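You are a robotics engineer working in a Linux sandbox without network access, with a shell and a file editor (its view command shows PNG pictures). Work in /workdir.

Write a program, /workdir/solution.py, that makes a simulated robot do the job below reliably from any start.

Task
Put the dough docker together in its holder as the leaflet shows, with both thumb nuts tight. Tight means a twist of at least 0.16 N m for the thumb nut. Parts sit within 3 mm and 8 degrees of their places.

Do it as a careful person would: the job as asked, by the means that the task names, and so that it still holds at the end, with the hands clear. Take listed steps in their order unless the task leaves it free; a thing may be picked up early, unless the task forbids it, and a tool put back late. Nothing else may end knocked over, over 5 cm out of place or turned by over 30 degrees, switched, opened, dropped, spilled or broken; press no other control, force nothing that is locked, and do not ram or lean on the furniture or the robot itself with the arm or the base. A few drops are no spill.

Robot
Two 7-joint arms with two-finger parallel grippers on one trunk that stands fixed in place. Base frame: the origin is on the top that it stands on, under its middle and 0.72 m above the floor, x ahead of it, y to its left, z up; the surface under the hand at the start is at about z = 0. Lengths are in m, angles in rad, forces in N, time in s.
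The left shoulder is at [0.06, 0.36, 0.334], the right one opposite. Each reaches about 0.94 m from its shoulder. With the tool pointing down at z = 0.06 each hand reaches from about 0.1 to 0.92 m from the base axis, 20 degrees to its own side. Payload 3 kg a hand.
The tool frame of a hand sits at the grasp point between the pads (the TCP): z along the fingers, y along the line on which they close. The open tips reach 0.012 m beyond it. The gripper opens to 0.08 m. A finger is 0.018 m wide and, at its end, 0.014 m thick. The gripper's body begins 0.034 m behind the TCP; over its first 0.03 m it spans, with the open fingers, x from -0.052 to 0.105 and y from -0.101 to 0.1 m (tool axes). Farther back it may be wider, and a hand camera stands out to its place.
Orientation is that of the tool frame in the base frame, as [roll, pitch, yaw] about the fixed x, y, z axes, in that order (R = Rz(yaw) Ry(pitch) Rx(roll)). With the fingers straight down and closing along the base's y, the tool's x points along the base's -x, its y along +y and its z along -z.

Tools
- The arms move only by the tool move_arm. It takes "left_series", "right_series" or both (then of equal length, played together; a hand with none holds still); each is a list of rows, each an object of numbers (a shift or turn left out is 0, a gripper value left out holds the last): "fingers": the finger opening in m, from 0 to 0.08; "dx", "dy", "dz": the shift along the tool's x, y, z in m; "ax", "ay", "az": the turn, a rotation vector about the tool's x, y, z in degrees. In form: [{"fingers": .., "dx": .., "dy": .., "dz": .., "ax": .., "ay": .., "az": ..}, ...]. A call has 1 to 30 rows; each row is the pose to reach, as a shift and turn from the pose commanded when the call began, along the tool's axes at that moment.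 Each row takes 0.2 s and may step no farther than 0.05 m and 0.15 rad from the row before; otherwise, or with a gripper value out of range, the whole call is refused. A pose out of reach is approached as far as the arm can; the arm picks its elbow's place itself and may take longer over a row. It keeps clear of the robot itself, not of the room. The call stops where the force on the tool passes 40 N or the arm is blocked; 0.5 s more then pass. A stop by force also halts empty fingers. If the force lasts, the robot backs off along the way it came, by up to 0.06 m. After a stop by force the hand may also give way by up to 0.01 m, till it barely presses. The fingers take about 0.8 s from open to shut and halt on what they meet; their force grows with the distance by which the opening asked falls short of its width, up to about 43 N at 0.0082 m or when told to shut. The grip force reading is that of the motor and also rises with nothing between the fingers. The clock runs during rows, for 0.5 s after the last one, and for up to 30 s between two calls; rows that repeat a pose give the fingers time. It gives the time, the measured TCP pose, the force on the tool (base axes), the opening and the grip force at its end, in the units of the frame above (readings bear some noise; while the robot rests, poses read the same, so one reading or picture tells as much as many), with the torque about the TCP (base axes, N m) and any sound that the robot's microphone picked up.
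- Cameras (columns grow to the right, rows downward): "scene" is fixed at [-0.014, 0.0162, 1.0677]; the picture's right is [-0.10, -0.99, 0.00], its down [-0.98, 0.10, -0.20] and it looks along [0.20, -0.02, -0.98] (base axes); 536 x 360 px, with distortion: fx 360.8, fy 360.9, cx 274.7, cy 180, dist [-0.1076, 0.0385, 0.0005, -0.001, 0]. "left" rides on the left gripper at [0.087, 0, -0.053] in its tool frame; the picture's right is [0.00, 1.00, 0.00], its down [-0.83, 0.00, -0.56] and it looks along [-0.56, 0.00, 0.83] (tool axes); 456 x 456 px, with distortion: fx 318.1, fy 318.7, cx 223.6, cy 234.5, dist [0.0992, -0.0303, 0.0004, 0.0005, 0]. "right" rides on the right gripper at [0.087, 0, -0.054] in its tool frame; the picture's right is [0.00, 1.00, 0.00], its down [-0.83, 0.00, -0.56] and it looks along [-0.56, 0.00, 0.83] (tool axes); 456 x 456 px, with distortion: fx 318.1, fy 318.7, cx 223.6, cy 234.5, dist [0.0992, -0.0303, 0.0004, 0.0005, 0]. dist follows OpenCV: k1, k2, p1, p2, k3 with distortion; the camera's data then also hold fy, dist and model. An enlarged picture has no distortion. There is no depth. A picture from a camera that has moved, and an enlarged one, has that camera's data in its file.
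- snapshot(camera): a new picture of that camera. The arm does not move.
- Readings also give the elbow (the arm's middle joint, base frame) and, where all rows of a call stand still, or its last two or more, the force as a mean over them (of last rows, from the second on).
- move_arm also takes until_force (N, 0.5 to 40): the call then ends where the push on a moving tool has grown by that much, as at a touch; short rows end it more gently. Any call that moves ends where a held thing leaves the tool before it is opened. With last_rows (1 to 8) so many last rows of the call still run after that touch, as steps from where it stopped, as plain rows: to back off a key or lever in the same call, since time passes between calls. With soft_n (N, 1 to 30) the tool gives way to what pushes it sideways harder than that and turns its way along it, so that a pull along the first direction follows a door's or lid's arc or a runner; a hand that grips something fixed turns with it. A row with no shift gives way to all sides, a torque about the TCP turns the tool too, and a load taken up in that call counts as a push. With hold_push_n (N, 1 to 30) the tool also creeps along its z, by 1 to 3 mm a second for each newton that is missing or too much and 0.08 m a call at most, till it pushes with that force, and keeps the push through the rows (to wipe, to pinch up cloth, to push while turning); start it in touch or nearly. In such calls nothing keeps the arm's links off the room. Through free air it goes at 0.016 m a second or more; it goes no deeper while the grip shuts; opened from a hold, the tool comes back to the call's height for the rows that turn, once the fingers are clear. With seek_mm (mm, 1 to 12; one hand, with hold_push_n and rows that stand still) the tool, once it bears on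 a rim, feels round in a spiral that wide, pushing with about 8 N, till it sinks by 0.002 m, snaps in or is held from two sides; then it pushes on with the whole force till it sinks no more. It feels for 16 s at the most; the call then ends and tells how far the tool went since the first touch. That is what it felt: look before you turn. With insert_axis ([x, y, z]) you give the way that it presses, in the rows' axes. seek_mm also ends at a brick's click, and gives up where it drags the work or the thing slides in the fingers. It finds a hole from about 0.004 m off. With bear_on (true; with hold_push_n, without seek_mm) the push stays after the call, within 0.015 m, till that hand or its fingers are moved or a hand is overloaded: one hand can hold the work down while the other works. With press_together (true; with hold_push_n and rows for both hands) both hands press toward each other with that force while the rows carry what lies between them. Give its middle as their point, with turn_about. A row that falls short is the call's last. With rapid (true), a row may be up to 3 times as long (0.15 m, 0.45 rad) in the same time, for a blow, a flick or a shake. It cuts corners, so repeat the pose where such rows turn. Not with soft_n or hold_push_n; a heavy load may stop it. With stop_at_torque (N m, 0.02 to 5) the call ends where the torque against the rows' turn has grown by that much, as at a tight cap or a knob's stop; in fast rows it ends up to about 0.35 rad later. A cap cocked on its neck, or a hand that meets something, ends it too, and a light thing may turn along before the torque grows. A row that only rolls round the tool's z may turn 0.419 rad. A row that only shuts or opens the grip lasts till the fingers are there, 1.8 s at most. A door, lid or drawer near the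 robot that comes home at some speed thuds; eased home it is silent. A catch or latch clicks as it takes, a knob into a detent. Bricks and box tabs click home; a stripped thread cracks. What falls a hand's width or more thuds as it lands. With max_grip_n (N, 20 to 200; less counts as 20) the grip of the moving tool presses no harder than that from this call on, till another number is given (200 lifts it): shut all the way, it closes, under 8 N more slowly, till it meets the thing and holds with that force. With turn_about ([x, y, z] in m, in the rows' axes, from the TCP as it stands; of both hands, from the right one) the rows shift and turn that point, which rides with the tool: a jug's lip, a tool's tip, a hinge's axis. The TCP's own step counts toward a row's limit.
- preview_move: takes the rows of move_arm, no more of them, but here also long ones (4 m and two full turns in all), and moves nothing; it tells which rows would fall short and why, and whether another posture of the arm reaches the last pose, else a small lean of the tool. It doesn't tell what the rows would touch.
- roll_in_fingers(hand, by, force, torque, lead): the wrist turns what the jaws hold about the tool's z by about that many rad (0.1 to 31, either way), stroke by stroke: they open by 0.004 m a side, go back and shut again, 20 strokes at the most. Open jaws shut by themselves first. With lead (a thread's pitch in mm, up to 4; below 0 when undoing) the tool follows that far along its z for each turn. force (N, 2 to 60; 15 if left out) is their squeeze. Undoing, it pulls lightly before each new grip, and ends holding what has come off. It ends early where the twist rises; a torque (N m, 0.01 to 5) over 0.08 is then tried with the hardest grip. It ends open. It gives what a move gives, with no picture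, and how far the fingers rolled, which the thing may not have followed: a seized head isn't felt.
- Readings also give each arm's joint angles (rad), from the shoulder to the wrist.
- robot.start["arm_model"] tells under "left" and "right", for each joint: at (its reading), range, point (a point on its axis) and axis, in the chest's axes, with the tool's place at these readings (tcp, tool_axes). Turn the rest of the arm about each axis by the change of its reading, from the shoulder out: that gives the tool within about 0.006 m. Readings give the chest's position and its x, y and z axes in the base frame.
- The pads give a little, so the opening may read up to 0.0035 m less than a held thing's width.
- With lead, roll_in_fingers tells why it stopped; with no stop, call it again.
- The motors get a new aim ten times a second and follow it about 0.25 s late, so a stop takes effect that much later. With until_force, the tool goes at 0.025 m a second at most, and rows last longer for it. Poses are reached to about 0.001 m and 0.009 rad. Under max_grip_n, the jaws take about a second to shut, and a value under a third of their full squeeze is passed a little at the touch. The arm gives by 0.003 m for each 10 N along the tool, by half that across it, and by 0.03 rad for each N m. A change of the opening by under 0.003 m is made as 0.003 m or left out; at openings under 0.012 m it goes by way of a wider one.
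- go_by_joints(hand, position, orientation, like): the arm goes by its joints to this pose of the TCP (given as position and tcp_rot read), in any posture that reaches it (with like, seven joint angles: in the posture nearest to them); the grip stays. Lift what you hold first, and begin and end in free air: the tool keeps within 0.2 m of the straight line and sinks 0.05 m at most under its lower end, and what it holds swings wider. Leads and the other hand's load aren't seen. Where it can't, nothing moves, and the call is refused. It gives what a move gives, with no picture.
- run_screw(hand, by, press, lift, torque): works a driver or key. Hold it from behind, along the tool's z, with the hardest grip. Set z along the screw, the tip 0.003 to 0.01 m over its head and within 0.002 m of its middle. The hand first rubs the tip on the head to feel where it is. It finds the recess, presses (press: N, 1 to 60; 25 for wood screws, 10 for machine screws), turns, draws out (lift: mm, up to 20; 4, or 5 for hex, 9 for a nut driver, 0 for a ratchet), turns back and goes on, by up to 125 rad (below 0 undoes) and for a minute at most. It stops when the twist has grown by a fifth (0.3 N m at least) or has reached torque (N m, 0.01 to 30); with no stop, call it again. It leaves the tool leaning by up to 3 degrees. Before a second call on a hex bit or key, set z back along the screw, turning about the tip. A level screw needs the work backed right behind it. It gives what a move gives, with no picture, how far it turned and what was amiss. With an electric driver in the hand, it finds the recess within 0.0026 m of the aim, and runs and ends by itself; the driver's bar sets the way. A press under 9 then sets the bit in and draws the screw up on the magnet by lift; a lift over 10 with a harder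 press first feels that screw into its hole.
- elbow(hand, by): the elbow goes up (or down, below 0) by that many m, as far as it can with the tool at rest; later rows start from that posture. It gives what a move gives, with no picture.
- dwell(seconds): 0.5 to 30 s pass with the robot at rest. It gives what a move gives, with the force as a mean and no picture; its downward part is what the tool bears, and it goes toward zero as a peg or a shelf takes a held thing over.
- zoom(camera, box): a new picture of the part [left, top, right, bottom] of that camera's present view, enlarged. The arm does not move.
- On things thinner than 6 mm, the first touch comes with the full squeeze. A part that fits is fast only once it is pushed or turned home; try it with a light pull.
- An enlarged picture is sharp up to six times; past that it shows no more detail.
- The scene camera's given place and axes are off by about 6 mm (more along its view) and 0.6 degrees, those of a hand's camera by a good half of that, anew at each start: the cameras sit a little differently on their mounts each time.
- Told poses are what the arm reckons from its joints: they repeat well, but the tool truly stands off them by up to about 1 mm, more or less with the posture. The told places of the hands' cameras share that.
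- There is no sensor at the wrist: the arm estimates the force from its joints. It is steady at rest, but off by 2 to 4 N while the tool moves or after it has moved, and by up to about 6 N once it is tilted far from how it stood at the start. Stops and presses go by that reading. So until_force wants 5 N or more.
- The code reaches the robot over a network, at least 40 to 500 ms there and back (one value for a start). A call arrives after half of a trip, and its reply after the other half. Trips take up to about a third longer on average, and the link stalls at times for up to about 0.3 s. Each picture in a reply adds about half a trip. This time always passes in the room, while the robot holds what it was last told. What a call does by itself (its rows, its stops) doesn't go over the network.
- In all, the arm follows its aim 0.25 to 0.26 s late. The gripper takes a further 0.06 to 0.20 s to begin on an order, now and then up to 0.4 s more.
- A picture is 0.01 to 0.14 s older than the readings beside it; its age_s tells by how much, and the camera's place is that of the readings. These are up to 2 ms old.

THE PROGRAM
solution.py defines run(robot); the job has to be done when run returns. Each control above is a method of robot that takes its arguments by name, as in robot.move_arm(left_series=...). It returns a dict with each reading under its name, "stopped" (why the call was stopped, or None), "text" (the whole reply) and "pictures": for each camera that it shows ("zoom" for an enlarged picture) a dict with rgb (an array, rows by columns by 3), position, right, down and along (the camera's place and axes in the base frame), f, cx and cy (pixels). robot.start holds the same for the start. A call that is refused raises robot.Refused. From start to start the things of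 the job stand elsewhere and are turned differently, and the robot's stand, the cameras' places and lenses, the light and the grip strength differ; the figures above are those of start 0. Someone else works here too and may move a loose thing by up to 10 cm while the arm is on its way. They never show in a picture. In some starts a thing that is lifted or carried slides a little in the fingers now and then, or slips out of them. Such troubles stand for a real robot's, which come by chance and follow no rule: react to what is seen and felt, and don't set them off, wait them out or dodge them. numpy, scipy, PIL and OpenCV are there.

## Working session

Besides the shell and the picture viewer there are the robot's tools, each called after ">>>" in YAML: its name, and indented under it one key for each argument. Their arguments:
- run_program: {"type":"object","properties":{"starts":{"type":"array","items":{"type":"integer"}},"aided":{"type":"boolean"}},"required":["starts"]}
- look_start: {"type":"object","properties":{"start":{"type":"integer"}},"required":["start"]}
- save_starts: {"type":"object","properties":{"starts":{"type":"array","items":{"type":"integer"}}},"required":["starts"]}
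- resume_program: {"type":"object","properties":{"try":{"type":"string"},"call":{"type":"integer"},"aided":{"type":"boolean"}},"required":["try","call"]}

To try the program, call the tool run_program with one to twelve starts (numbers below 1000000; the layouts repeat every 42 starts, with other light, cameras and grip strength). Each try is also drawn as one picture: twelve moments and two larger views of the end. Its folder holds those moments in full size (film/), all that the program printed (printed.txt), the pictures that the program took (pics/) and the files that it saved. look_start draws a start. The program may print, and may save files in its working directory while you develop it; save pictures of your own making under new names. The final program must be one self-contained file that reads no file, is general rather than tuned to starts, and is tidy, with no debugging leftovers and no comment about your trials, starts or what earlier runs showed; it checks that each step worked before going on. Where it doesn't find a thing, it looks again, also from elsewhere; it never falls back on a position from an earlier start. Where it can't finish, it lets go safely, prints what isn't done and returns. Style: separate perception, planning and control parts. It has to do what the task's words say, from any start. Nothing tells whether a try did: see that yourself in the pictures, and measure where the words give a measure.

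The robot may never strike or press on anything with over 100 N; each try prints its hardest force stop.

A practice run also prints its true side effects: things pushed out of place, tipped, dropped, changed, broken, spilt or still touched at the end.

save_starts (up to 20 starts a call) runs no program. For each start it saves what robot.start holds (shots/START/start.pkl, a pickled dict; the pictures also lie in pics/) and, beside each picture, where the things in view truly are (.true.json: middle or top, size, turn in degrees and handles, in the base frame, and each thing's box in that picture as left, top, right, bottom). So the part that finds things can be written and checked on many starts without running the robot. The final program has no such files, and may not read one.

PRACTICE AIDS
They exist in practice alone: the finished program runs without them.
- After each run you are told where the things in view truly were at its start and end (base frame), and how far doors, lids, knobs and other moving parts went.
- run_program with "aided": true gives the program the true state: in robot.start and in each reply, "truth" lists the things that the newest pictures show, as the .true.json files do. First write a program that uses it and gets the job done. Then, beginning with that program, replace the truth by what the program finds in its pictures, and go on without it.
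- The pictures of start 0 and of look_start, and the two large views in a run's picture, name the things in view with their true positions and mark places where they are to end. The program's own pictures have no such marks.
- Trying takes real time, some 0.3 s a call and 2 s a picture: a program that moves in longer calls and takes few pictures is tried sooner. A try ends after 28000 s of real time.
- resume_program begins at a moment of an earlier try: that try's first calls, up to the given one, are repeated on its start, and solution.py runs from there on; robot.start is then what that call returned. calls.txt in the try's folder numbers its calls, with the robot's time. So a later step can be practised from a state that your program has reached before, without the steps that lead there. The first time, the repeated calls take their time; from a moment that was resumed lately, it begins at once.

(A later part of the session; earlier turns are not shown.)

```bash
cd /workdir; cat src/f_control.py
```

```text
# ======================================================================================
# Control: one arm with its gripper and camera
# ======================================================================================

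class GaveUp(Exception):
    """A step could not be done; the text says what is the matter."""


class Hand:
    SOFT_GRIP, HARD_GRIP = 20, 42

    def __init__(self, robot, side):
        self.robot, self.side = robot, side
        self.model = ArmModel(robot.start, side)
        self.lens = robot.start["pictures"][side]
        self.mount, self.tip_height = Pose(), TIP_HEIGHT
        self.read(robot.start)
        self.camera = self.pose.inverse() @ View(self.lens, Pose()).told
        outward = 1 if side == "left" else -1
        shoulder = self.model.points[0] * (1, 1, 0)
        self.parking = Pose(shoulder + (0.16, 0.34 * outward, 0.48), pointing_down(65 * DEG * outward))
        self.parked_balls = self.model.whole(self.model.solve([self.parking])[0][0])

    def read(self, reply):
        def reading(name):
            return np.array(reply[f"{self.side}_{name}"], float)

        self.pose = Pose(reading("position"), Rotation.from_euler("xyz", reading("tcp_rot")).as_matrix())
        self.angles, self.width = reading("joint angles"), float(reading("grip_width"))
        self.moment = float(reading("moment")[2])
        self.stopped = reply.get("stopped")

    def is_at(self, pose, near=3 * MM, aligned=2 * DEG):
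        return (np.linalg.norm(pose.t - self.pose.t) < near
                and np.linalg.norm(turn_vector(pose.R @ self.pose.R.T)) < aligned)

    def play(self, rows, **options):
        rows = [{key: float(value) for key, value in row.items()} for row in rows]
        self.read(self.robot.move_arm(**{f"{self.side}_series": rows}, **options))

    def move(self, *poses, opening=None, step=0.045, **options):
        """Goes through the poses along straight lines. Returns whether it came to the last."""
        way = []
        for here, there in zip((self.pose, *poses), poses):
            swing = turn_vector(there.R @ here.R.T)
            count = int(max(np.linalg.norm(there.t - here.t) / step, np.linalg.norm(swing) / 0.14)) + 1
            way += [here.turned(share * swing).shifted(share * (there.t - here.t)) for share in np.arange(1, count + 1) / count]
        fingers = {} if opening is None else {"fingers": opening}
        for first in range(0, len(way), 30):
            rows = [self.pose.inverse() @ pose for pose in way[first:first + 30]]
            self.play([dict(zip(("dx", "dy", "dz", "ax", "ay", "az"), np.r_[row.t, turn_vector(row.R) / DEG]), **fingers)
                       for row in rows], **options)
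            if self.stopped or not self.is_at(way[first:first + 30][-1], 4 * MM):
                return False
        return True

    def feel(self, *poses, force=8):
        """Like `move`, but slowly, and ends at a touch."""
        return self.move(*poses, step=0.005, until_force=force)

    def rise(self, height, opening=None):
        """Draws back along the fingers to at least this height."""
        if self.pose.t[2] < height - 5 * MM:
            self.move(backed_off(self.pose, height), opening=opening)

    def swing(self, pose, like):
        try:
            self.read(self.robot.go_by_joints(hand=self.side, position=pose.t.tolist(), like=like.tolist(),
                                              orientation=Rotation.from_matrix(pose.R).as_euler("xyz").tolist()))
        except self.robot.Refused:
            return False
        return True

    def travel(self, pose, like=None):
        """Goes high over the top to a pose, in stages if need be. Returns whether it is there."""
        self.rise(TRAVEL_HEIGHT)
        like = self.model.solve([pose])[0][0] if like is None else like
        if not self.swing(pose, like):
            postures = np.linspace(self.angles, like, 5)[1:-1]
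            stages = [Pose(t, R).at_height(max(t[2], TRAVEL_HEIGHT)) for t, R in zip(*self.model.forward(postures)[:2])]
            for stage, posture in zip([*stages, pose], [*postures, like]):
                if not self.swing(stage, posture) and not self.move(stage):
                    break
        return self.is_at(pose, 0.01, 5 * DEG)

    def park(self):
        if not self.is_at(self.parking, 0.03, 10 * DEG) and not self.travel(self.parking):
            raise GaveUp(f"the {self.side} arm cannot get out of the way")

    def grip(self, force=SOFT_GRIP):
        self.play([{"fingers": 0.0}], max_grip_n=force)

    def open(self, opening=WIDEST):
        self.play([{"fingers": opening}])

    def holds(self, kind):
        return -6 * MM < self.width - WIDTHS[kind] < 3 * MM

    def room_to_roll(self):
        """How far the wrist can roll back and forth, forth being clockwise as seen from above."""
        _, R, _, axes = self.model.forward(self.angles[None])
        return np.sort((self.model.limits[:, 6] + (0.35, -0.35) - self.angles[6]) * np.sign(axes[0, 6] @ R[0, :, 2]))

    def roll(self, angle, step=0.4, lead=0.0, press=0.0, **options):
        """Rolls about the fingers' axis and follows a thread of this lead."""
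        count = int(abs(angle) / step) + 1
        self.play([{"az": share / DEG, "dz": press + lead * share / (2 * np.pi)}
                   for share in angle * np.arange(1, count + 1) / count], **options)

    def let_go_twist(self, opening):
        """Opens, and tells the twist that the fingers bore: the arm's bias cancels in the difference."""
        held = self.moment
        self.open(opening)
        return held - self.moment

    def zoom(self, box):
        reply = self.robot.zoom(camera=self.side, box=[int(edge) for edge in box])
        return View(reply["pictures"]["zoom"], self.mount)

    def look_wide(self):
        return self.zoom((0, 0, *self.lens["rgb"].shape[1::-1]))

    def look_at(self, point, radius):
        """An enlarged picture of the ball of this radius round a point."""
        size = self.lens["rgb"].shape[0]
        local = (self.pose @ self.camera @ self.mount).inverse() @ point
        flat = local[:2] / local[2]
        pixel = (self.lens["cx"], self.lens["cy"]) + self.lens["f"] * flat * (1 + self.lens["dist"][0] * flat @ flat)
        half = int(np.clip(self.lens["f"] * radius / local[2] * np.sqrt(1 + flat @ flat), size / 12, size / 2))
        middle = np.clip(np.round(pixel), half, size - half)
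        return self.zoom((*(middle - half), *(middle + half)))

    def aimed_at(self, point, distance, yaw, tilt):
        """The tool pose that has a point in the middle of the picture, at this distance."""
        R = pointing_down(yaw, tilt)
        return Pose(point - R @ (self.camera @ (distance * UP)), R)
```

```bash
cd /workdir; cat src/g_job.py
```

```text
# ======================================================================================
# The job
# ======================================================================================

AXLE_ORDER = ("collar", *("wheel", "spacer") * 5, "wheel", "collar")
AXLE_LENGTH = 0.1435
PLATE_DEPTH = 0.010
THREAD_LEAD = 1 * MM
TWIST_WANTED = 0.26
STATIONS = (("right", 0.42, -0.28, 15), ("right", 0.22, -0.28, 30), ("right", 0.22, -0.04, 30),
            ("left", 0.42, -0.02, 15), ("left", 0.42, 0.22, 15), ("left", 0.22, 0.22, 30))
STATION_HEIGHT = 0.45
SPANS = {"collar": 0.014, "spacer": 0.013, "wheel": 0.03, "plate": 0.041, "nut": 0.016}


class Bench:
    """The two hands, and what is known of the things on the top."""

    def __init__(self, robot):
        self.hands = {side: Hand(robot, side) for side in SIDES}
        self.models = {side: hand.model for side, hand in self.hands.items()}
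        self.active = None
        self.frame, self.columns, self.parts = None, None, []
        self.stack_depth, self.nuts_on = AXLE_LENGTH, []
        self.strain = {}

    def other(self, side):
        return self.hands[SIDES[1 - SIDES.index(side)]]

    def use(self, side):
        """The hand of this side, once the other one is out of its way."""
        self.other(side).park()
        self.active = side
        return self.hands[side]

    def stud(self, index):
        return self.frame @ Pose([index * STUD_SPAN * MM, 0, 0])

    def rooms(self, without=None):
        top = self.frame.t[2] - self.stack_depth + 0.02 * bool(self.nuts_on)
        blocks = robot_blocks(self.models.values()) + holder_blocks(self.frame, top)
        blocks += [block_of(part) for part in self.parts if part is not without]
        return {side: Room(blocks, self.columns, self.other(side).parked_balls) for side in SIDES}

    def station_views(self, side, x, y, tilt, count):
        hand = self.use(side)
        R = pointing_down(0, tilt * DEG)
        pose = Pose((x, y, STATION_HEIGHT) - R @ hand.camera.t, R)
        if not hand.travel(pose):
            return []
        views = [hand.look_wide()]
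        for shift in ((0.045, 0, 0), (0, 0.045, 0))[:count - 1]:
            hand.move(pose.shifted(shift))
            views.append(hand.look_wide())
        return views

    def survey(self):
        """Looks the top over, calibrates both cameras on the frame, and maps parts and obstacles."""
        groups = [(station[0], self.station_views(*station, count=3)) for station in STATIONS]
        views = [view for _, group in groups for view in group]
        self.take_holder(views)
        for side in SIDES:
            self.calibrate_camera(self.use(side))
        for side, group in groups:
            for view in group:
                view.camera = view.told @ self.hands[side].mount
        at_axle = Pose(self.frame.t, pointing_down(0)).at_height(0.135)
        self.strain = {side: float(shortfall(model.solve([at_axle])[1][0], 0.2)) for side, model in self.models.items()}
        raised = np.vstack([raised_points(group) for _, group in groups if group])
        known = robot_blocks(self.models.values()) + holder_blocks(self.frame, 0.0)
        self.note(parts_in_all(views))
        self.columns = cKDTree(columns_under(raised, known + [block_of(part) for part in self.parts if part.score > 0.8]))

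    def take_holder(self, views):
        holder = find_holder(views)
        if holder.score < 0.4:
            raise GaveUp("the holder is not in sight")
        self.frame = holder.pose

    def frame_shape(self):
        depth = self.stack_depth / MM
        bare = [min(45.0, depth), 40.0 if depth > Stud.LENGTH - 3 else depth]
        return Frame([0 if index in self.nuts_on else length for index, length in enumerate(bare)])

    def frame_view(self, hand, radius):
        return hand.look_at(self.frame @ (np.array([STUD_SPAN / 2, 0, -12]) * MM), radius)

    def calibrate_camera(self, hand):
        inward = -1 if hand.side == "left" else 1
        views, frames = [], []
        for distance, yaw, tilt in ((0.17, 0, 10), (0.3, 0, 20), (0.15, 45, 30), (0.13, 90, 0), (0.13, 40, -5), (0.13, -15, 0)):
            middle = self.frame @ np.array([STUD_SPAN * MM / 2, 0, 0])
            pose = hand.aimed_at(middle, distance, inward * yaw * DEG, tilt * DEG)
            if not (hand.move(pose) if views else hand.travel(pose.at_height(TRAVEL_HEIGHT)) and hand.move(pose)):
                continue
            view = self.frame_view(hand, 0.05 if views else 0.06)
            guesses = [self.frame.turned(yaw * DEG * UP, middle) for yaw in ((0,) if views else range(-9, 10, 3))]
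            fit = locate(view, self.frame_shape(), guesses, 0.012 if views else 0.025, (0.01, 0.01, 0.004, 0.02, 0.02, 0.1))
            if fit.score > 0.45:
                views.append(view)
                frames.append(fit.pose)
                self.frame = frames[0]
        if len(views) < 3:
            raise GaveUp(f"the {hand.side} camera does not make out the frame's studs")
        hand.mount, self.frame, miss = calibrate(views, frames)
        hand.tip_height = self.frame.t[2]
        if miss > 0.6 * MM:
            raise GaveUp(f"the {hand.side} camera's views of the frame do not agree")

    def note(self, sightings):
        """Takes in parts that were seen; they replace what was thought to be in their places."""
        for seen in sightings:
            if within(self.frame.inverse() @ seen.pose.t, HOLDER):
                continue
            same = [part for part in self.parts if overlap(part, seen) or overlap(seen, part)]
            if len(same) == 1 and same[0].kind == seen.kind:
                same[0].pose, same[0].score = seen.pose, max(seen.score, same[0].score)
            elif seen.score > 0.8 or not same:
                self.parts = [part for part in self.parts if part not in same] + [seen]

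    def glance(self, hand):
        self.note([part for part in parts_in(hand.look_wide()) if part.score > 0.75])

    def search(self, kind):
        """Looks from one station after another until a part of this kind is in sight."""
        for station in sorted(STATIONS, key=lambda station: station[0] != self.active):
            self.note(parts_in_all(self.station_views(*station, count=3)))
            if any(part.kind == kind and part.score > 0.75 for part in self.parts):
                return

    def refit_frame(self, hand):
        """Measures the frame anew, for it has play in its holder."""
        guess = self.frame.at_height(hand.tip_height)
        for radius in (0.004, 0.02):
            fit = locate(self.frame_view(hand, 0.04 + radius), self.frame_shape(), [guess], radius,
                         (0.005, 0.005, 0.0003, 0.015, 0.015, 0.03))
            if fit.score > 0.45:
                self.frame = fit.pose
                return True
        return False


class Fetcher:
    """Finds a part on the top and brings it up in one hand."""

    def __init__(self, bench):
        self.bench = bench

    def candidates(self, kind):
        """Sure sightings first, and among them those near the axle, where the room shrinks as the stack grows."""
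        return sorted((part for part in self.bench.parts if part.kind == kind),
                      key=lambda part: (part.score < 0.75, np.linalg.norm(part.pose.t[:2] - self.bench.frame.t[:2])))

    def best_grasp(self, part):
        bench = self.bench

        def effort(grasp):
            there = bench.hands[grasp.side].is_at(backed_off(grasp.pose, TRAVEL_HEIGHT), 0.02, 9 * DEG)
            return grasp.cost + bench.strain[grasp.side] + 0.1 * (grasp.side != bench.active) - 0.5 * there

        return min(plan_grasps(part, bench.models, bench.rooms(part)), key=effort, default=None)

    def fetch(self, kind):
        """Returns the hand that holds a part of this kind, and the part's pose in the tool's frame."""
        bench, searches = self.bench, 0
        for _ in range(24):
            parts = self.candidates(kind)
            if not parts or (parts[0].score < 0.75 and not searches):
                if searches == 2:
                    break
                searches += 1
                bench.search(kind)
                continue
            part = parts[0]
            grasp = self.best_grasp(part)
            if grasp is None or grasp.cost > 2.6:
                if self.slide_out(part):
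                    continue
            if grasp is None:
                bench.parts.remove(part)
                continue
            hand = bench.use(grasp.side)
            if not self.hover(hand, grasp):
                bench.parts.remove(part)
                continue
            grasp = self.best_grasp(part) if part in bench.parts else None
            if grasp and grasp.side == hand.side and hand.is_at(backed_off(grasp.pose, TRAVEL_HEIGHT), 0.02, 9 * DEG):
                held = self.pick(hand, part, grasp)
                if held:
                    return hand, held
        raise GaveUp(f"no {kind} could be found and picked up")

    def hover(self, hand, reach):
        """Goes above a place and takes in what lies around it now."""
        hand.rise(TRAVEL_HEIGHT, WIDEST)
        if hand.width < WIDEST - 5 * MM:
            hand.open()
        if not hand.travel(backed_off(reach.pose, TRAVEL_HEIGHT), reach.angles):
            return False
        self.bench.glance(hand)
        return True

    def approach(self, hand, part, reach):
        """Comes down to just above a part, measures it, and returns the reach's pose corrected for that.

        A part that is not there is struck off.
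        """
        before, above = part.pose, backed_off(reach.pose, reach.pose.t[2] + 0.03)
        if (hand.move(backed_off(above, TRAVEL_HEIGHT - 0.04), above, opening=reach.opening)
                or hand.is_at(above, 0.01, 5 * DEG)):
            view = hand.look_at(before.t, SPANS[part.kind] + 0.008)
            guesses = [before.turned(yaw * DEG * UP) for yaw in ((-5, 0, 5) if len(part.shape.yaws) > 1 else (0,))]
            fit = locate(view, part.shape, guesses, 0.008, (0.01, 0.01, 0.001, 0.01, 0.01, 0.1))
            if fit.score > 0.55 * part.shape.usual_score and abs(fit.pose.t[2] - part.shape.height * MM) < 3 * MM:
                part.pose = fit.pose
                return follow(reach.pose, part, before)
        self.bench.parts.remove(part)
        hand.rise(TRAVEL_HEIGHT, WIDEST)
        self.bench.glance(hand)
        return None

    def pick(self, hand, part, grasp):
        pose = self.approach(hand, part, grasp)
        if pose is None:
            return None
        hand.feel(backed_off(pose, pose.t[2] + 0.022), pose)
        if hand.is_at(pose, 2.5 * MM):
            hand.grip()
            if hand.holds(part.kind):
                self.bench.parts.remove(part)
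                held = hand.pose.inverse() @ part.pose
                return held.shifted((0, -held.t[1], 0))
            hand.open(grasp.opening)
        hand.rise(TRAVEL_HEIGHT)
        return None

    def slide_out(self, part):
        """Draws a part that the fingers have no room to take out into the open, pressing on its face."""
        bench = self.bench
        for reach, shift in plan_slides(part, bench.models, bench.rooms(part))[:1]:
            hand, planned = bench.use(reach.side), part.pose
            if not self.hover(hand, reach):
                return False
            if part not in bench.parts or np.linalg.norm(part.pose.t - planned.t) > 5 * MM:
                return True
            part.pose = planned
            pose = self.approach(hand, part, reach)
            if pose is not None:
                hand.feel(pose.shifted(0.015 * UP), pose.shifted(-3 * MM * UP), force=6)
                pressed = hand.pose.at_height(pose.t[2] - 2 * MM)
                hand.move(pressed, pressed.shifted(shift), step=0.008)
                hand.rise(TRAVEL_HEIGHT)
                hand.open()
                part.pose, part.score = part.pose.shifted(shift), 0.76
                bench.glance(hand)
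            return True
        return False

    def put_down(self, hand, kind, held):
        """Lays what a hand holds on an open place, from where it can be taken afresh."""
        bench, up = self.bench, held.R[:, 2]
        tilt = np.clip(np.arctan2(up[0], -up[2]), -25 * DEG, 40 * DEG)
        rest = plan_rest(kind, hand.side, hand.model, bench.rooms()[hand.side], tilt)
        if rest is None or not hand.travel(backed_off(rest.pose, TRAVEL_HEIGHT), rest.angles):
            raise GaveUp(f"there is no room to put down the {kind}")
        if hand.holds(kind):
            hand.move(backed_off(rest.pose, 0.05))
            hand.feel(backed_off(rest.pose, 0.0145), force=6)
            lying = hand.pose @ held
            bench.parts.append(Part(kind, upright([*lying.t[:2], SHAPES[kind].height * MM], lying.yaw), 0.76))
        hand.open(rest.opening)
        hand.rise(TRAVEL_HEIGHT, WIDEST)


class Assembler:
    """Puts the parts in their places, one after another, and checks each."""

    def __init__(self, bench):
        self.bench, self.fetcher = bench, Fetcher(bench)

    def seat(self, kind, stud, phase):
        """The pose in which a part is to end."""
        bench = self.bench
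        frame = upright(bench.stud(stud).t, bench.frame.yaw + phase)
        depth = Stud.LENGTH * MM if kind == "plate" else bench.stack_depth
        if kind == "plate":
            frame = Pose((bench.stud(0).t + bench.stud(1).t) / 2, frame.R)
        return frame.shifted((SHAPES[kind].height * MM - depth) * UP)

    def tool_for(self, kind, held, goal):
        """The tool pose that puts the held part at the goal, with the fingers across the frame."""
        period = {"wheel": Wheel.PITCH, "plate": np.pi}.get(kind, 1e-3)
        tool = goal @ held.inverse()
        off = wrap(self.bench.frame.yaw - heading(tool), np.pi * 2)
        return tool.turned(period * np.round(off / period) * UP, goal.t)

    def lookout(self, tool):
        """A pose with these axes from which the camera sees both studs below a held part."""
        ahead = turn(heading(tool) * UP) @ np.array([0.04 + 0.08 * tilt_of(tool), 0, 0])
        return Pose(self.bench.frame.t + ahead, tool.R).at_height(TRAVEL_HEIGHT)

    def measure_held(self, hand, kind, held):
        """The part's pose in the tool's frame as it is now, or None if it is not made out."""
        shape = SHAPES[kind]
        guess = hand.pose @ held
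        view = hand.look_at(guess.t, SPANS[kind] + 0.008)
        fit = locate(view, shape, [guess], 0.008, (0.004, 0.004, 0.002, 0.1, 0.1, 0.1))
        return hand.pose.inverse() @ fit.pose if fit.score > 0.45 * shape.usual_score else None

    def bring(self, kind, stud, phase):
        """Brings a part over its stud. Returns the hand and the part's pose in it, or None."""
        hand, held = self.fetcher.fetch(kind)
        over = self.tool_for(kind, held, self.seat(kind, stud, phase)).at_height(TRAVEL_HEIGHT)
        if not -5 * DEG < tilt_of(over) < 18 * DEG or hand.model.solve([over, over.at_height(0.135)])[1].min() < 0.03:
            self.fetcher.put_down(hand, kind, held)
            return None
        if hand.travel(self.lookout(over)) and hand.holds(kind):
            return hand, held
        if hand.holds(kind):
            self.fetcher.put_down(hand, kind, held)
        else:
            self.lost(hand, kind)
        return None

    def lost(self, hand, kind):
        print(f"the {kind} slipped out of the {hand.side} hand")
        hand.open()
        hand.rise(TRAVEL_HEIGHT)
        self.bench.glance(hand)

    def thread(self, hand, held, kind, stud, phase):
        """Lowers the held part over its stud and lets go of it. Returns whether it came to that."""
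        bench, height = self.bench, SHAPES[kind].height * MM
        for _ in range(4):
            if not bench.refit_frame(hand):
                raise GaveUp("the frame's studs are not in sight")
            tip = bench.frame.t[2]
            for gap in (0.015, 0.005):
                held = self.measure_held(hand, kind, held) or held
                if not hand.holds(kind):
                    self.lost(hand, kind)
                    return False
                seat = self.seat(kind, stud, phase)
                above = self.tool_for(kind, held, seat.at_height(tip + height + gap))
                hand.move(above)
            seated = self.tool_for(kind, held, seat)
            end = seated.at_height(max(seated.t[2] + 0.7 * MM, deepest_over_studs(seated, bench.frame)))
            hand.feel(end)
            sunk = tip + height - (hand.pose @ held).t[2]
            if hand.pose.t[2] < end.t[2] + 2.5 * MM or (kind == "nut" and sunk > 2.8 * MM):
                hand.open(WIDTHS[kind] + SPARE_OPENING)
                return True
            print(f"the {kind} caught {sunk / MM:.0f} mm below the tip")
            hand.move(hand.pose.at_height(TRAVEL_HEIGHT - 0.03), self.lookout(hand.pose))
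        self.fetcher.put_down(hand, kind, held)
        return False

    def measure_placed(self, hand, kind, guess, play):
        """The fit of a part on its stud, which may be up to `play` above or below the guess."""
        view = hand.look_at(guess.t, SPANS[kind] + 0.006 + play)
        shape = SHAPES[kind]
        guesses = [guess.shifted(rise * UP).turned(yaw * UP) for rise in np.arange(-play, play + 1e-4, 1.5 * MM)
                   for yaw in (shape.yaws - 12 * DEG if kind == "wheel" else (0,))]
        best = sorted(guesses, key=lambda pose: -fit_score(view, shape, pose, 3.0))[:3]
        return max((locate(view, shape, [pose], 0.002, (0.001, 0.001, 0.002, 0.03, 0.03, 0.1), tries=1) for pose in best),
                   key=lambda fit: fit.score)

    def inspect(self, hand, kind, seat):
        """The pose of a part that was put on, once it is seen to have gone all the way down."""
        hand.rise(self.bench.frame.t[2] + 0.05, WIDEST)
        fit = self.measure_placed(hand, kind, seat, 3 * MM)
        if fit.score < 0.45 * SHAPES[kind].usual_score or abs(fit.pose.t[2] - seat.t[2]) > 2 * MM:
            raise GaveUp(f"the {kind} does not sit in its place")
        return fit.pose

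    def stagger(self, hand, wheel, seat):
        """Turns a wheel on the axle until its pins point as the leaflet shows."""
        bench = self.bench
        for _ in range(5):
            if abs(wrap(wheel.yaw - seat.yaw, Wheel.PITCH)) < 3.5 * DEG:
                return
            nudge = plan_nudge(wheel, seat, hand.side, hand.model, bench.rooms()[hand.side])
            if nudge is None or not hand.travel(backed_off(nudge[0].pose, TRAVEL_HEIGHT), nudge[0].angles):
                hand = bench.use(bench.other(hand.side).side)
                continue
            way = nudge[1]
            hand.move(backed_off(way[0], way[0].t[2] + 0.02), opening=0.0)
            if hand.feel(way[0]):
                hand.feel(*way[1:3], force=6)
                hand.move(way[3], step=0.005)
            hand.rise(bench.frame.t[2] + 0.05)
            hand.open()
            wheel = self.inspect(hand, "wheel", seat)
        if abs(wrap(wheel.yaw - seat.yaw, Wheel.PITCH)) > 7 * DEG:
            raise GaveUp("a wheel's pins could not be turned to their place")

    def place(self, kind, phase=0.0):
        bench = self.bench
        for _ in range(8):
            brought = self.bring(kind, 0, phase)
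            if brought and self.thread(*brought, kind, 0, phase):
                hand, seat = brought[0], self.seat(kind, 0, phase)
                placed = self.inspect(hand, kind, seat)
                if kind == "wheel":
                    self.stagger(hand, placed, seat)
                bench.stack_depth = PLATE_DEPTH if kind == "plate" else bench.stack_depth - SHAPES[kind].height * MM
                return
        raise GaveUp(f"the {kind} could not be put in its place")

    def regrip_nut(self, hand, nut, back):
        """With open fingers, winds the wrist back and centres it on the nut. Returns the nut's pose."""
        hand.roll(back)
        fit = self.measure_placed(hand, "nut", nut, 1.5 * MM)
        if fit.score < 0.4:
            raise GaveUp("the nut is not in sight on its stud")
        hand.move(Pose(fit.pose.t + 1 * MM * UP, pointing_down(heading(hand.pose))))
        return upright(fit.pose.t)

    def fasten(self, stud):
        bench, opening = self.bench, WIDTHS["nut"] + 0.01
        for _ in range(8):
            brought = self.bring("nut", stud, 0.0)
            if brought and self.thread(*brought, "nut", stud, 0.0):
                break
        else:
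            raise GaveUp("no nut could be set on the stud")
        hand, seat = brought[0], self.seat("nut", stud, 0.0)
        bench.nuts_on.append(stud)
        nut = seat.at_height(bench.frame.t[2] + 0.0116)
        hand.move(Pose(nut.t + 1 * MM * UP, pointing_down(heading(hand.pose))))
        for _ in range(16):
            nut = self.regrip_nut(hand, nut, hand.room_to_roll()[0])
            hand.grip()
            forth = hand.room_to_roll()[1]
            hand.roll(forth, lead=THREAD_LEAD, press=0.5 * MM)
            twist = hand.let_go_twist(opening)
            nut = nut.shifted(-THREAD_LEAD * forth / (2 * np.pi) * UP)
            if twist > 0.08 and nut.t[2] < seat.t[2] + 1.5 * MM:
                break
        else:
            raise GaveUp("the nut does not run down its stud")
        for limit in (0.24, 0.3, 0.36, 0.42):
            nut = self.regrip_nut(hand, seat, min(0.0, hand.room_to_roll()[1] - 2.0))
            hand.grip(Hand.HARD_GRIP)
            hand.roll(1.0, step=0.035, stop_at_torque=limit)
            twist = hand.let_go_twist(opening)
            if twist > TWIST_WANTED:
                hand.rise(TRAVEL_HEIGHT)
                return twist
        raise GaveUp(f"the nut took a twist of only {twist:.2f} N m")


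def run(robot):
    bench = Bench(robot)
    assembler = Assembler(bench)
    steps = [*AXLE_ORDER, "plate", "nut", "nut"]
    try:
        bench.survey()
        for count, kind in enumerate(list(steps)):
            if kind == "nut":
                print(f"nut tight with {assembler.fasten(1 - len(bench.nuts_on)):.2f} N m")
            else:
                assembler.place(kind, Wheel.PITCH / 2 * (kind == "wheel" and count % 4 == 3))
            steps.pop(0)
    except (GaveUp, robot.Refused) as trouble:
        print(f"Not done, because {trouble}. Still to be put on: {', '.join(steps)}.")
    for hand in bench.hands.values():
        hand.rise(TRAVEL_HEIGHT)
```

```bash
cd /workdir; cat src/c_vision.py src/d_survey.py
```

```text
# ======================================================================================
# Perception: pictures, and fitting a shape to one
# ======================================================================================

class View:
    """An undistorted picture of a hand camera; `mount` corrects the camera's told pose."""

    def __init__(self, picture, mount):
        self.image = np.sqrt(np.asarray(picture["rgb"], np.float32) / 255 + 0.01)
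        self.f = float(picture["f"])
        self.centre = np.array([picture["cx"], picture["cy"]], float)
        u, _, v = np.linalg.svd(np.c_[picture["right"], picture["down"], picture["along"]])
        self.told = Pose(picture["position"], u @ v)
        self.camera = self.told @ mount
        self.size = np.array(self.image.shape[1::-1])
        self._slopes = {}

    def project(self, points, camera=None):
        local = (camera or self.camera).inverse() @ points
        return self.centre + self.f * local[..., :2] / np.maximum(local[..., 2:], 1e-3)

    def pixel_size(self, point):
        return (self.camera.inverse() @ point)[2] / self.f

    def inside(self, pixels, border=2):
        return np.all((pixels >= border) & (pixels <= self.size - 1 - border), axis=-1)

    def rays(self, pixels):
        flat = (np.asarray(pixels, float) - self.centre) / self.f
        return np.concatenate([flat, np.ones_like(flat[..., :1])], axis=-1) @ self.camera.R.T

    def on_level(self, pixels, z):
        """Where the sight lines of pixels meet the level plane at height z."""
        rays = self.rays(pixels)
        return self.camera.t + rays * (z - self.camera.t[2]) / rays[..., 2:]

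    def plane_map(self, z):
        """The homography from (x, y) on the level plane at height z to pixels."""
        lens = np.array([[self.f, 0, self.centre[0]], [0, self.f, self.centre[1]], [0, 0, 1]])
        world = self.camera.inverse()
        return lens @ np.c_[world.R[:, :2], world @ (z * UP)]

    @cached_property
    def tints(self):
        """Redness, blueness and brightness of each pixel as logarithms, against those of the grey top."""
        logs = 2 * np.log(cv2.GaussianBlur(self.image, (0, 0), 0.7))
        tints = np.dstack([logs[..., 0] - logs[..., 1], logs[..., 2] - logs[..., 1], logs.mean(axis=2)])
        some = tints[::4, ::4].reshape(-1, 3)
        chroma = np.hypot(some[:, 0], some[:, 1])
        return tints - np.median(some[chroma <= np.quantile(chroma, 0.7)], axis=0)

    def slopes(self, blur):
        if blur not in self._slopes:
            self._slopes[blur] = Slopes(self.image, blur)
        return self._slopes[blur]


def sample(image, pixels):
    pixels = np.asarray(pixels, np.float32).reshape(len(pixels), -1, 2)
    return cv2.remap(image, pixels, None, cv2.INTER_LINEAR, borderMode=cv2.BORDER_CONSTANT)


class Slopes:
    """The colour gradients of a picture.

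    `field` holds each pixel's edge direction as a doubled angle, near unit length on any clear
    edge and near zero in grain, so that it depends on neither light nor the sign of the contrast.
    """

    def __init__(self, image, blur, valid=None):
        smooth = cv2.GaussianBlur(image, (0, 0), blur)
        self.dx, self.dy = (cv2.Scharr(smooth, cv2.CV_32F, *order, scale=blur / 32) for order in ((1, 0), (0, 1)))
        xx, yy, xy = ((a * b).sum(axis=2) for a, b in ((self.dx, self.dx), (self.dy, self.dy), (self.dx, self.dy)))
        energy = xx + yy
        self.grain = 8 * float(np.quantile(energy if valid is None else energy[valid], 0.3)) + 2e-5
        self.field = np.dstack([xx - yy, 2 * xy]) / (energy + self.grain)[..., None]

    def agreement(self, pixels, normals):
        """How well the picture's edges run like a model's: 1 at best, about 0 by chance."""
        return (sample(self.field, pixels)[:, 0] * doubled(normals)).sum(axis=1)

    def nearest_edges(self, pixels, normals, reach):
        """For each point, the offset of the likeliest edge along its normal, and a weight."""
        steps = np.arange(-np.ceil(reach) - 1, np.ceil(reach) + 2)
        probes = pixels[:, None] + steps[:, None] * normals[:, None]
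        dx, dy = sample(self.dx, probes), sample(self.dy, probes)
        nx, ny = normals[:, 0, None, None], normals[:, 1, None, None]
        across, along = ((dx * nx + dy * ny) ** 2).sum(axis=2), ((dy * nx - dx * ny) ** 2).sum(axis=2)
        before, here, after = (np.sqrt(across[:, i:len(steps) - 2 + i]) for i in range(3))
        clear = (across / (across + 4 * along + self.grain))[:, 1:-1] * ((here >= before) & (here > after))
        best = np.argmax(clear * here ** 0.3 * np.exp(-0.5 * (steps[1:-1] / (0.6 * reach)) ** 2), axis=1)
        before, here, after, weight = (a[np.arange(len(best)), best] for a in (before, here, after, clear))
        fraction = 0.5 * (after - before) / np.maximum(2 * here - before - after, 1e-9)
        return steps[1:-1][best] + np.clip(fraction, -0.5, 0.5), weight


def doubled(normals):
    return np.c_[normals[:, 0] ** 2 - normals[:, 1] ** 2, 2 * normals[:, 0] * normals[:, 1]]


def outline(view, shape, pose):
    """The shape's edge points in the picture: their places in space, pixels and unit normals."""
    points, tangents = shape.edges(pose.inverse() @ view.camera.t)
    points, tangents = pose @ points, tangents @ pose.R.T
    pixels = view.project(points)
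    along = view.project(points + 1e-4 * tangents) - pixels
    normals = along[:, ::-1] * (-1, 1) / (np.linalg.norm(along, axis=1, keepdims=True) + 1e-12)
    return points, pixels, normals


def match_map(field, pixels, normals, anchor):
    """The mean agreement of an outline, for its anchor put on each pixel of an edge field."""
    offsets = pixels - anchor
    low = np.minimum(np.floor(offsets.min(axis=0)), 0).astype(int)
    size = np.maximum(np.floor(offsets.max(axis=0)), 0).astype(int) - low + 2
    corner = np.floor(offsets).astype(int)
    part = offsets - corner
    kernel = np.zeros((size[1], size[0], 2), np.float32)
    for step in ((0, 0), (0, 1), (1, 0), (1, 1)):
        share = np.prod(np.where(step, part, 1 - part), axis=1, keepdims=True)
        column, row = (corner + step - low).T
        np.add.at(kernel, (row, column), share * doubled(normals) / len(pixels))
    return sum(cv2.filter2D(np.ascontiguousarray(field[..., i]), -1, kernel[..., i], anchor=tuple((-low).tolist()),
                            borderType=cv2.BORDER_CONSTANT) for i in range(2))


@dataclass
class Fit:
    pose: Pose
    score: float


def fit_score(view, shape, pose, blur=1.5):
    _, pixels, normals = outline(view, shape, pose)
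    return float(view.slopes(blur).agreement(pixels, normals).mean())


def refine(view, shape, pose, prior, spread, reaches=(6, 4, 3, 2, 2), blur=1.5):
    """Draws a pose onto the picture's edges; `spread` (3 shifts, 3 turns) ties it to `prior`."""
    for reach in reaches:
        points, pixels, normals = outline(view, shape, pose)
        offsets, weights = view.slopes(blur).nearest_edges(pixels, normals, reach)
        weights = weights * view.inside(pixels, reach + 2) * 40 / len(points)
        moves = [np.broadcast_to(axis, points.shape) for axis in np.eye(3)]
        moves += [np.cross(axis, points - pose.t) for axis in np.eye(3)]
        jacobian = np.array([((view.project(points + 1e-5 * m) - pixels) * normals).sum(axis=1) for m in moves]).T / 1e-5
        drift = np.r_[pose.t - prior.t, turn_vector(pose.R @ prior.R.T)]
        stiffness = np.diag(np.asarray(spread, float) ** -2)
        step = np.zeros(6)
        for _ in range(4):
            trust = weights / (1 + ((offsets - jacobian @ step) / (0.35 * reach)) ** 2)
            weighted = jacobian.T * trust
            step = np.linalg.solve(weighted @ jacobian + stiffness, weighted @ offsets - stiffness @ drift)
        pose = pose.turned(step[3:]).shifted(step[:3])
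    return Fit(pose, fit_score(view, shape, pose, blur))


def locate(view, shape, guesses, radius, spread, tries=3):
    """The best fit of a shape within `radius` (level, as seen) of any of the guessed poses."""
    pixel = view.pixel_size(guesses[0].t)
    shrink = int(np.clip(round(0.25 * MM / pixel), 1, 3))
    field = Slopes(cv2.resize(view.image, None, fx=1 / shrink, fy=1 / shrink, interpolation=cv2.INTER_AREA), 1.0).field
    grid = np.dstack(np.meshgrid(np.arange(field.shape[1]), np.arange(field.shape[0]))) * shrink + (shrink - 1) / 2
    starts = []
    for guess in guesses:
        _, pixels, normals = outline(view, shape, guess)
        anchor = view.project(guess.t)
        scores = match_map(field, pixels / shrink, normals, anchor / shrink)
        scores[np.linalg.norm(grid - anchor, axis=2) > radius / pixel + shrink] = -1
        peaks = (scores == cv2.dilate(scores, np.ones((3, 3), np.uint8))) & (scores > max(0.75 * scores.max(), -1))
        starts += [(score, guess, spot) for score, spot in zip(scores[peaks], grid[peaks])]
    fits = [Fit(guesses[0], -1.0)]
    for _, guess, spot in sorted(starts, key=lambda start: -start[0])[:tries]:
        moved = Pose(view.on_level(spot, guess.t[2]), guess.R)
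        fits.append(refine(view, shape, moved, moved, spread))
    return max(fits, key=lambda fit: fit.score)


def calibrate(views, frames):
    """The mount of a camera and the frame's pose, from single fits of the frame in several views."""
    marks = np.array([[x, 0, z] for x in (0, STUD_SPAN) for z in (0, -Stud.LENGTH)]) * MM
    seen = [view.project(frame @ marks) for view, frame in zip(views, frames)]

    def poses(x):
        return Pose(x[:3], turn(x[3:6])), frames[0].turned(x[9:]).shifted(x[6:9])

    def misses(x):
        mount, frame = poses(x)
        off = [(view.project(frame @ marks, view.told @ mount) - pixels).ravel() * view.pixel_size(frame.t) / (0.2 * MM)
               for view, pixels in zip(views, seen)]
        return np.concatenate(off + [x[:3] / (4 * MM), x[3:6] / (0.4 * DEG)])

    solved = least_squares(misses, np.zeros(12), loss="soft_l1", x_scale=1e-3)
    return *poses(solved.x), 0.2 * MM * float(np.median(np.abs(solved.fun[:-6])))


# ======================================================================================
# Perception: what lies and stands on the top
# ======================================================================================

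@dataclass(eq=False)
class Part:
    kind: str
    pose: Pose
    score: float

    @property
    def shape(self):
        return SHAPES[self.kind]


def past_fingers(view):
    """The mask of the pixels that the open fingers leave free."""
    columns, rows = np.meshgrid(*((np.arange(n) - c) / view.f for n, c in zip(view.size, view.centre)))
    return (rows < 0.23) | ((np.abs(columns) < 0.28) & (rows < 0.5))


def looks_like(view, kind, pose):
    """Whether a part at this pose has the colour of its kind, and a dark hole."""
    shape = SHAPES[kind]
    hole = np.array([shape.half * MM if kind == "plate" else 0.0, 0.0, 0.0])
    face = view.project(pose @ (hole + circle(8.7, 0)[0] * MM))
    red, blue, bright = np.median(sample(view.tints, face)[:, 0], axis=0)
    rim, inside = (np.median(sample(view.image, pixels).max(axis=2))
                   for pixels in (face, view.project(pose @ (hole + circle(0.5 * shape.bore, 0)[0] * MM))))
    if kind == "spacer":
        return red > 0.4 and blue > -0.45
    if kind == "collar":
        return blue < -0.3 and 0.03 < red < -0.55 * blue
    darkest = {"wheel": -0.1, "nut": -0.9, "plate": -3.0}[kind]
    return np.hypot(red, blue) < 0.2 and bright > darkest and inside < 0.93 * rim


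class Plan:
    """A wide view redrawn as seen from straight above, true to scale on the level plane at height z."""
    STEP = 1.4 * MM

    def __init__(self, view, z):
        self.z = z
        height = view.camera.t[2] - z
        rays = view.rays([(u, v) for u in (0, view.size[0]) for v in (0, view.centre[1] + 0.5 * view.f)])
        corners = np.clip(rays[:, :2] / np.maximum(-rays[:, 2:], 1e-3), -1.1, 1.1) * height + view.camera.t[:2]
        self.corner = corners.min(axis=0)
        self.count = tuple((np.ptp(corners, axis=0) / self.STEP + 8).astype(int).tolist())
        cells = np.array([[self.STEP, 0, self.corner[0]], [0, self.STEP, self.corner[1]], [0, 0, 1]])
        self.to_pixels = view.plane_map(z) @ cells
        self.valid = cv2.erode(self.redraw(past_fingers(view).astype(np.float32)), np.ones((5, 5), np.uint8)) > 0.99
        blur = 0.4 * self.STEP * view.f / height
        image = cv2.GaussianBlur(view.image, (0, 0), blur) if blur > 0.6 else view.image
        self.field = Slopes(self.redraw(image), 0.8, self.valid).field * self.valid[..., None]

    def redraw(self, image):
        return cv2.warpPerspective(image, self.to_pixels, self.count, flags=cv2.WARP_INVERSE_MAP | cv2.INTER_LINEAR)

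    def matches(self, shape, least=0.3):
        """The poses at which the edges look like the shape's from above."""
        points, tangents = shape.edges(UP)
        maps = np.array([match_map(self.field, (turned @ points)[:, :2] / self.STEP,
                                   (turned @ np.cross(tangents, UP))[:, :2], np.zeros(2))
                         for turned in (upright(np.zeros(3), yaw) for yaw in shape.yaws)])
        best = maps.max(axis=0)
        peaks = np.argwhere((best > least) & self.valid & (best == cv2.dilate(best, np.ones((11, 11), np.uint8))))
        return [upright([*(self.corner + self.STEP * np.array([column, row])), self.z],
                        shape.yaws[maps[:, row, column].argmax()]) for row, column in peaks]


LYING = (5 * MM, 5 * MM, 0.4 * MM, 0.003, 0.003, 0.1)


def overlap(one, other):
    """Whether two sightings cannot be two parts that lie side by side."""
    return gap(other, one.pose.t[None])[0] < 0.5 * one.shape.radius * MM


def gap(part, points):
    """The level distances of points from a part's outline, below zero inside it."""
    local = np.abs(part.pose.inverse() @ np.c_[points[:, :2], np.full(len(points), part.pose.t[2])]) / MM
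    reach = Wheel.REACH if part.kind == "wheel" else part.shape.radius
    return (np.hypot(np.maximum(0, local[:, 0] - (Plate.half if part.kind == "plate" else 0)), local[:, 1]) - reach) * MM


def best_apart(parts):
    """The best of the sightings that leave each other room."""
    kept = []
    for part in sorted(parts, key=lambda part: -part.score):
        if not any(overlap(part, other) or overlap(other, part) for other in kept):
            kept.append(part)
    return kept


def parts_in(view):
    """The parts that seem to lie flat on the top in one wide view."""
    plans, found = {}, []
    for kind, shape in SHAPES.items():
        z = shape.height * MM
        plans[z] = plans.get(z) or Plan(view, z)
        for pose in plans[z].matches(shape):
            if looks_like(view, kind, pose):
                fit = refine(view, shape, pose, pose, LYING, reaches=(2, 1.5), blur=0.8)
                found.append(Part(kind, fit.pose, fit.score / shape.usual_score))
    return best_apart(part for part in found if part.score > 0.55)


def parts_in_all(views):
    """The parts that several wide views agree on; a score is the mean over a part's three best views."""
    sightings = [part for view in views for part in parts_in(view)]
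    merged = []
    for part in best_apart(sightings):
        scores = sorted(other.score for other in sightings
                        if other.kind == part.kind and np.linalg.norm(other.pose.t - part.pose.t) < 5 * MM)
        merged.append(Part(part.kind, part.pose, sum(scores[-3:]) / 3))
    return [part for part in merged if part.score > 0.28]


class Grid:
    """Square cells over the part of the top that the arms reach."""
    LOW, HIGH = np.array([-0.16, -0.72]), np.array([0.92, 0.72])

    def __init__(self, step):
        self.step = step
        self.count = tuple(np.ceil((self.HIGH - self.LOW) / step).astype(int).tolist())
        self.to_top = np.array([[step, 0, self.LOW[0]], [0, step, self.LOW[1]], [0, 0, 1]])
        self.cells = self.LOW + step * np.dstack(np.meshgrid(*map(np.arange, self.count)))

    def redraw(self, view, image, z):
        """An image of a view as it falls on the cells of the level plane at height z."""
        ahead = view.camera.inverse() @ np.dstack([self.cells, np.full(self.cells.shape[:2], z)])
        return (ahead[..., 2] > 0) * cv2.warpPerspective(image.astype(np.float32), view.plane_map(z) @ self.to_top,
                                                        self.count, flags=cv2.WARP_INVERSE_MAP | cv2.INTER_LINEAR)


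HOLDER = ((-0.044, 0.206), 0.039)
SLOT = ((-0.014, 0.066), 0.014)
TIP_HEIGHT = 0.164


def within(points, box, margin=0.0):
    (back, front), half = box
    return (points[..., 0] > back - margin) & (points[..., 0] < front + margin) & (np.abs(points[..., 1]) < half + margin)


def find_holder(views):
    """A rough pose of the frame, from the holder's long patch of wood with the slot at one end."""
    grid = Grid(4 * MM)
    wood, seen = 0.0, 0.0
    for view in views:
        red, blue = view.tints[..., 0], view.tints[..., 1]
        free = past_fingers(view)
        wood += grid.redraw(view, free & (red > 0.18) & (blue < -0.18) & (red < -1.6 * blue), 0.018)
        seen += grid.redraw(view, free, 0.018)
    wood = ((wood / np.maximum(seen, 1)) ** 2).astype(np.float32)
    around = grid.step * np.dstack(np.meshgrid(*[np.arange(-60, 61)] * 2, 0)).reshape(121, 121, 3)
    best = Fit(Pose(), -1.0)
    for yaw in np.arange(0, 360, 3) * DEG:
        local = around @ turn(yaw * UP)
        slot = within(local, SLOT)
        board = within(local, HOLDER) & ~slot
        rim = within(local, HOLDER, 0.016) & ~within(local, HOLDER)
        pattern = board / board.sum() - 0.7 * rim / rim.sum() - 0.3 * slot / slot.sum()
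        _, score, _, (column, row) = cv2.minMaxLoc(cv2.filter2D(wood, -1, pattern, borderType=cv2.BORDER_CONSTANT))
        if score > best.score:
            best = Fit(upright([*grid.cells[row, column], TIP_HEIGHT], yaw), score)
    return best


def raised_points(views):
    """Points on whatever stands above the top, by sweeping level planes through views taken side by side."""
    def patch(image):
        return cv2.blur(image, (7, 7))

    first, others = views[0], views[1:]
    greys = [cv2.GaussianBlur(view.image.mean(axis=2), (0, 0), 0.8) for view in views]
    mean = patch(greys[0])
    spread = np.maximum(patch(greys[0] ** 2) - mean ** 2, 0)
    grain = 4 * np.quantile(spread, 0.2) + 2e-5
    eye = first.camera.t[2]
    levels = eye - 1 / np.linspace(1 / (eye + 0.03), 1 / (eye - 0.29), 100)
    free = past_fingers(first).astype(np.float32)
    likeness = np.ones((len(levels), *mean.shape), np.float32)
    for alike, z in zip(likeness, levels):
        for view, grey in zip(others, greys[1:]):
            shift = view.plane_map(z) @ np.linalg.inv(first.plane_map(z))
            moved, there = (cv2.warpPerspective(image, shift, mean.shape[::-1], flags=cv2.WARP_INVERSE_MAP | cv2.INTER_LINEAR)
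                            for image in (grey, free))
            moved_mean = patch(moved)
            shared = patch(moved * greys[0]) - moved_mean * mean
            np.minimum(alike, (patch(there) > 0.99) * 2 * shared / (spread + patch(moved ** 2) - moved_mean ** 2 + grain), out=alike)
    level, best = likeness.argmax(axis=0), likeness.max(axis=0)
    likeness[np.abs(np.arange(len(levels))[:, None, None] - level) <= 3] = 0
    sure = (best > 0.8) & (1 - likeness.max(axis=0) > 2 * (1 - best)) & (patch(free) > 0.99) & (level < len(levels) - 1)
    steady = np.where(sure, 16 * (level + 10), 0).astype(np.int16)
    cv2.filterSpeckles(steady, 0, 40, 16)
    rows, columns = np.nonzero((steady > 0) & (levels[level] > 0.028))
    return first.on_level(np.c_[columns, rows], levels[level[rows, columns]][:, None])
```

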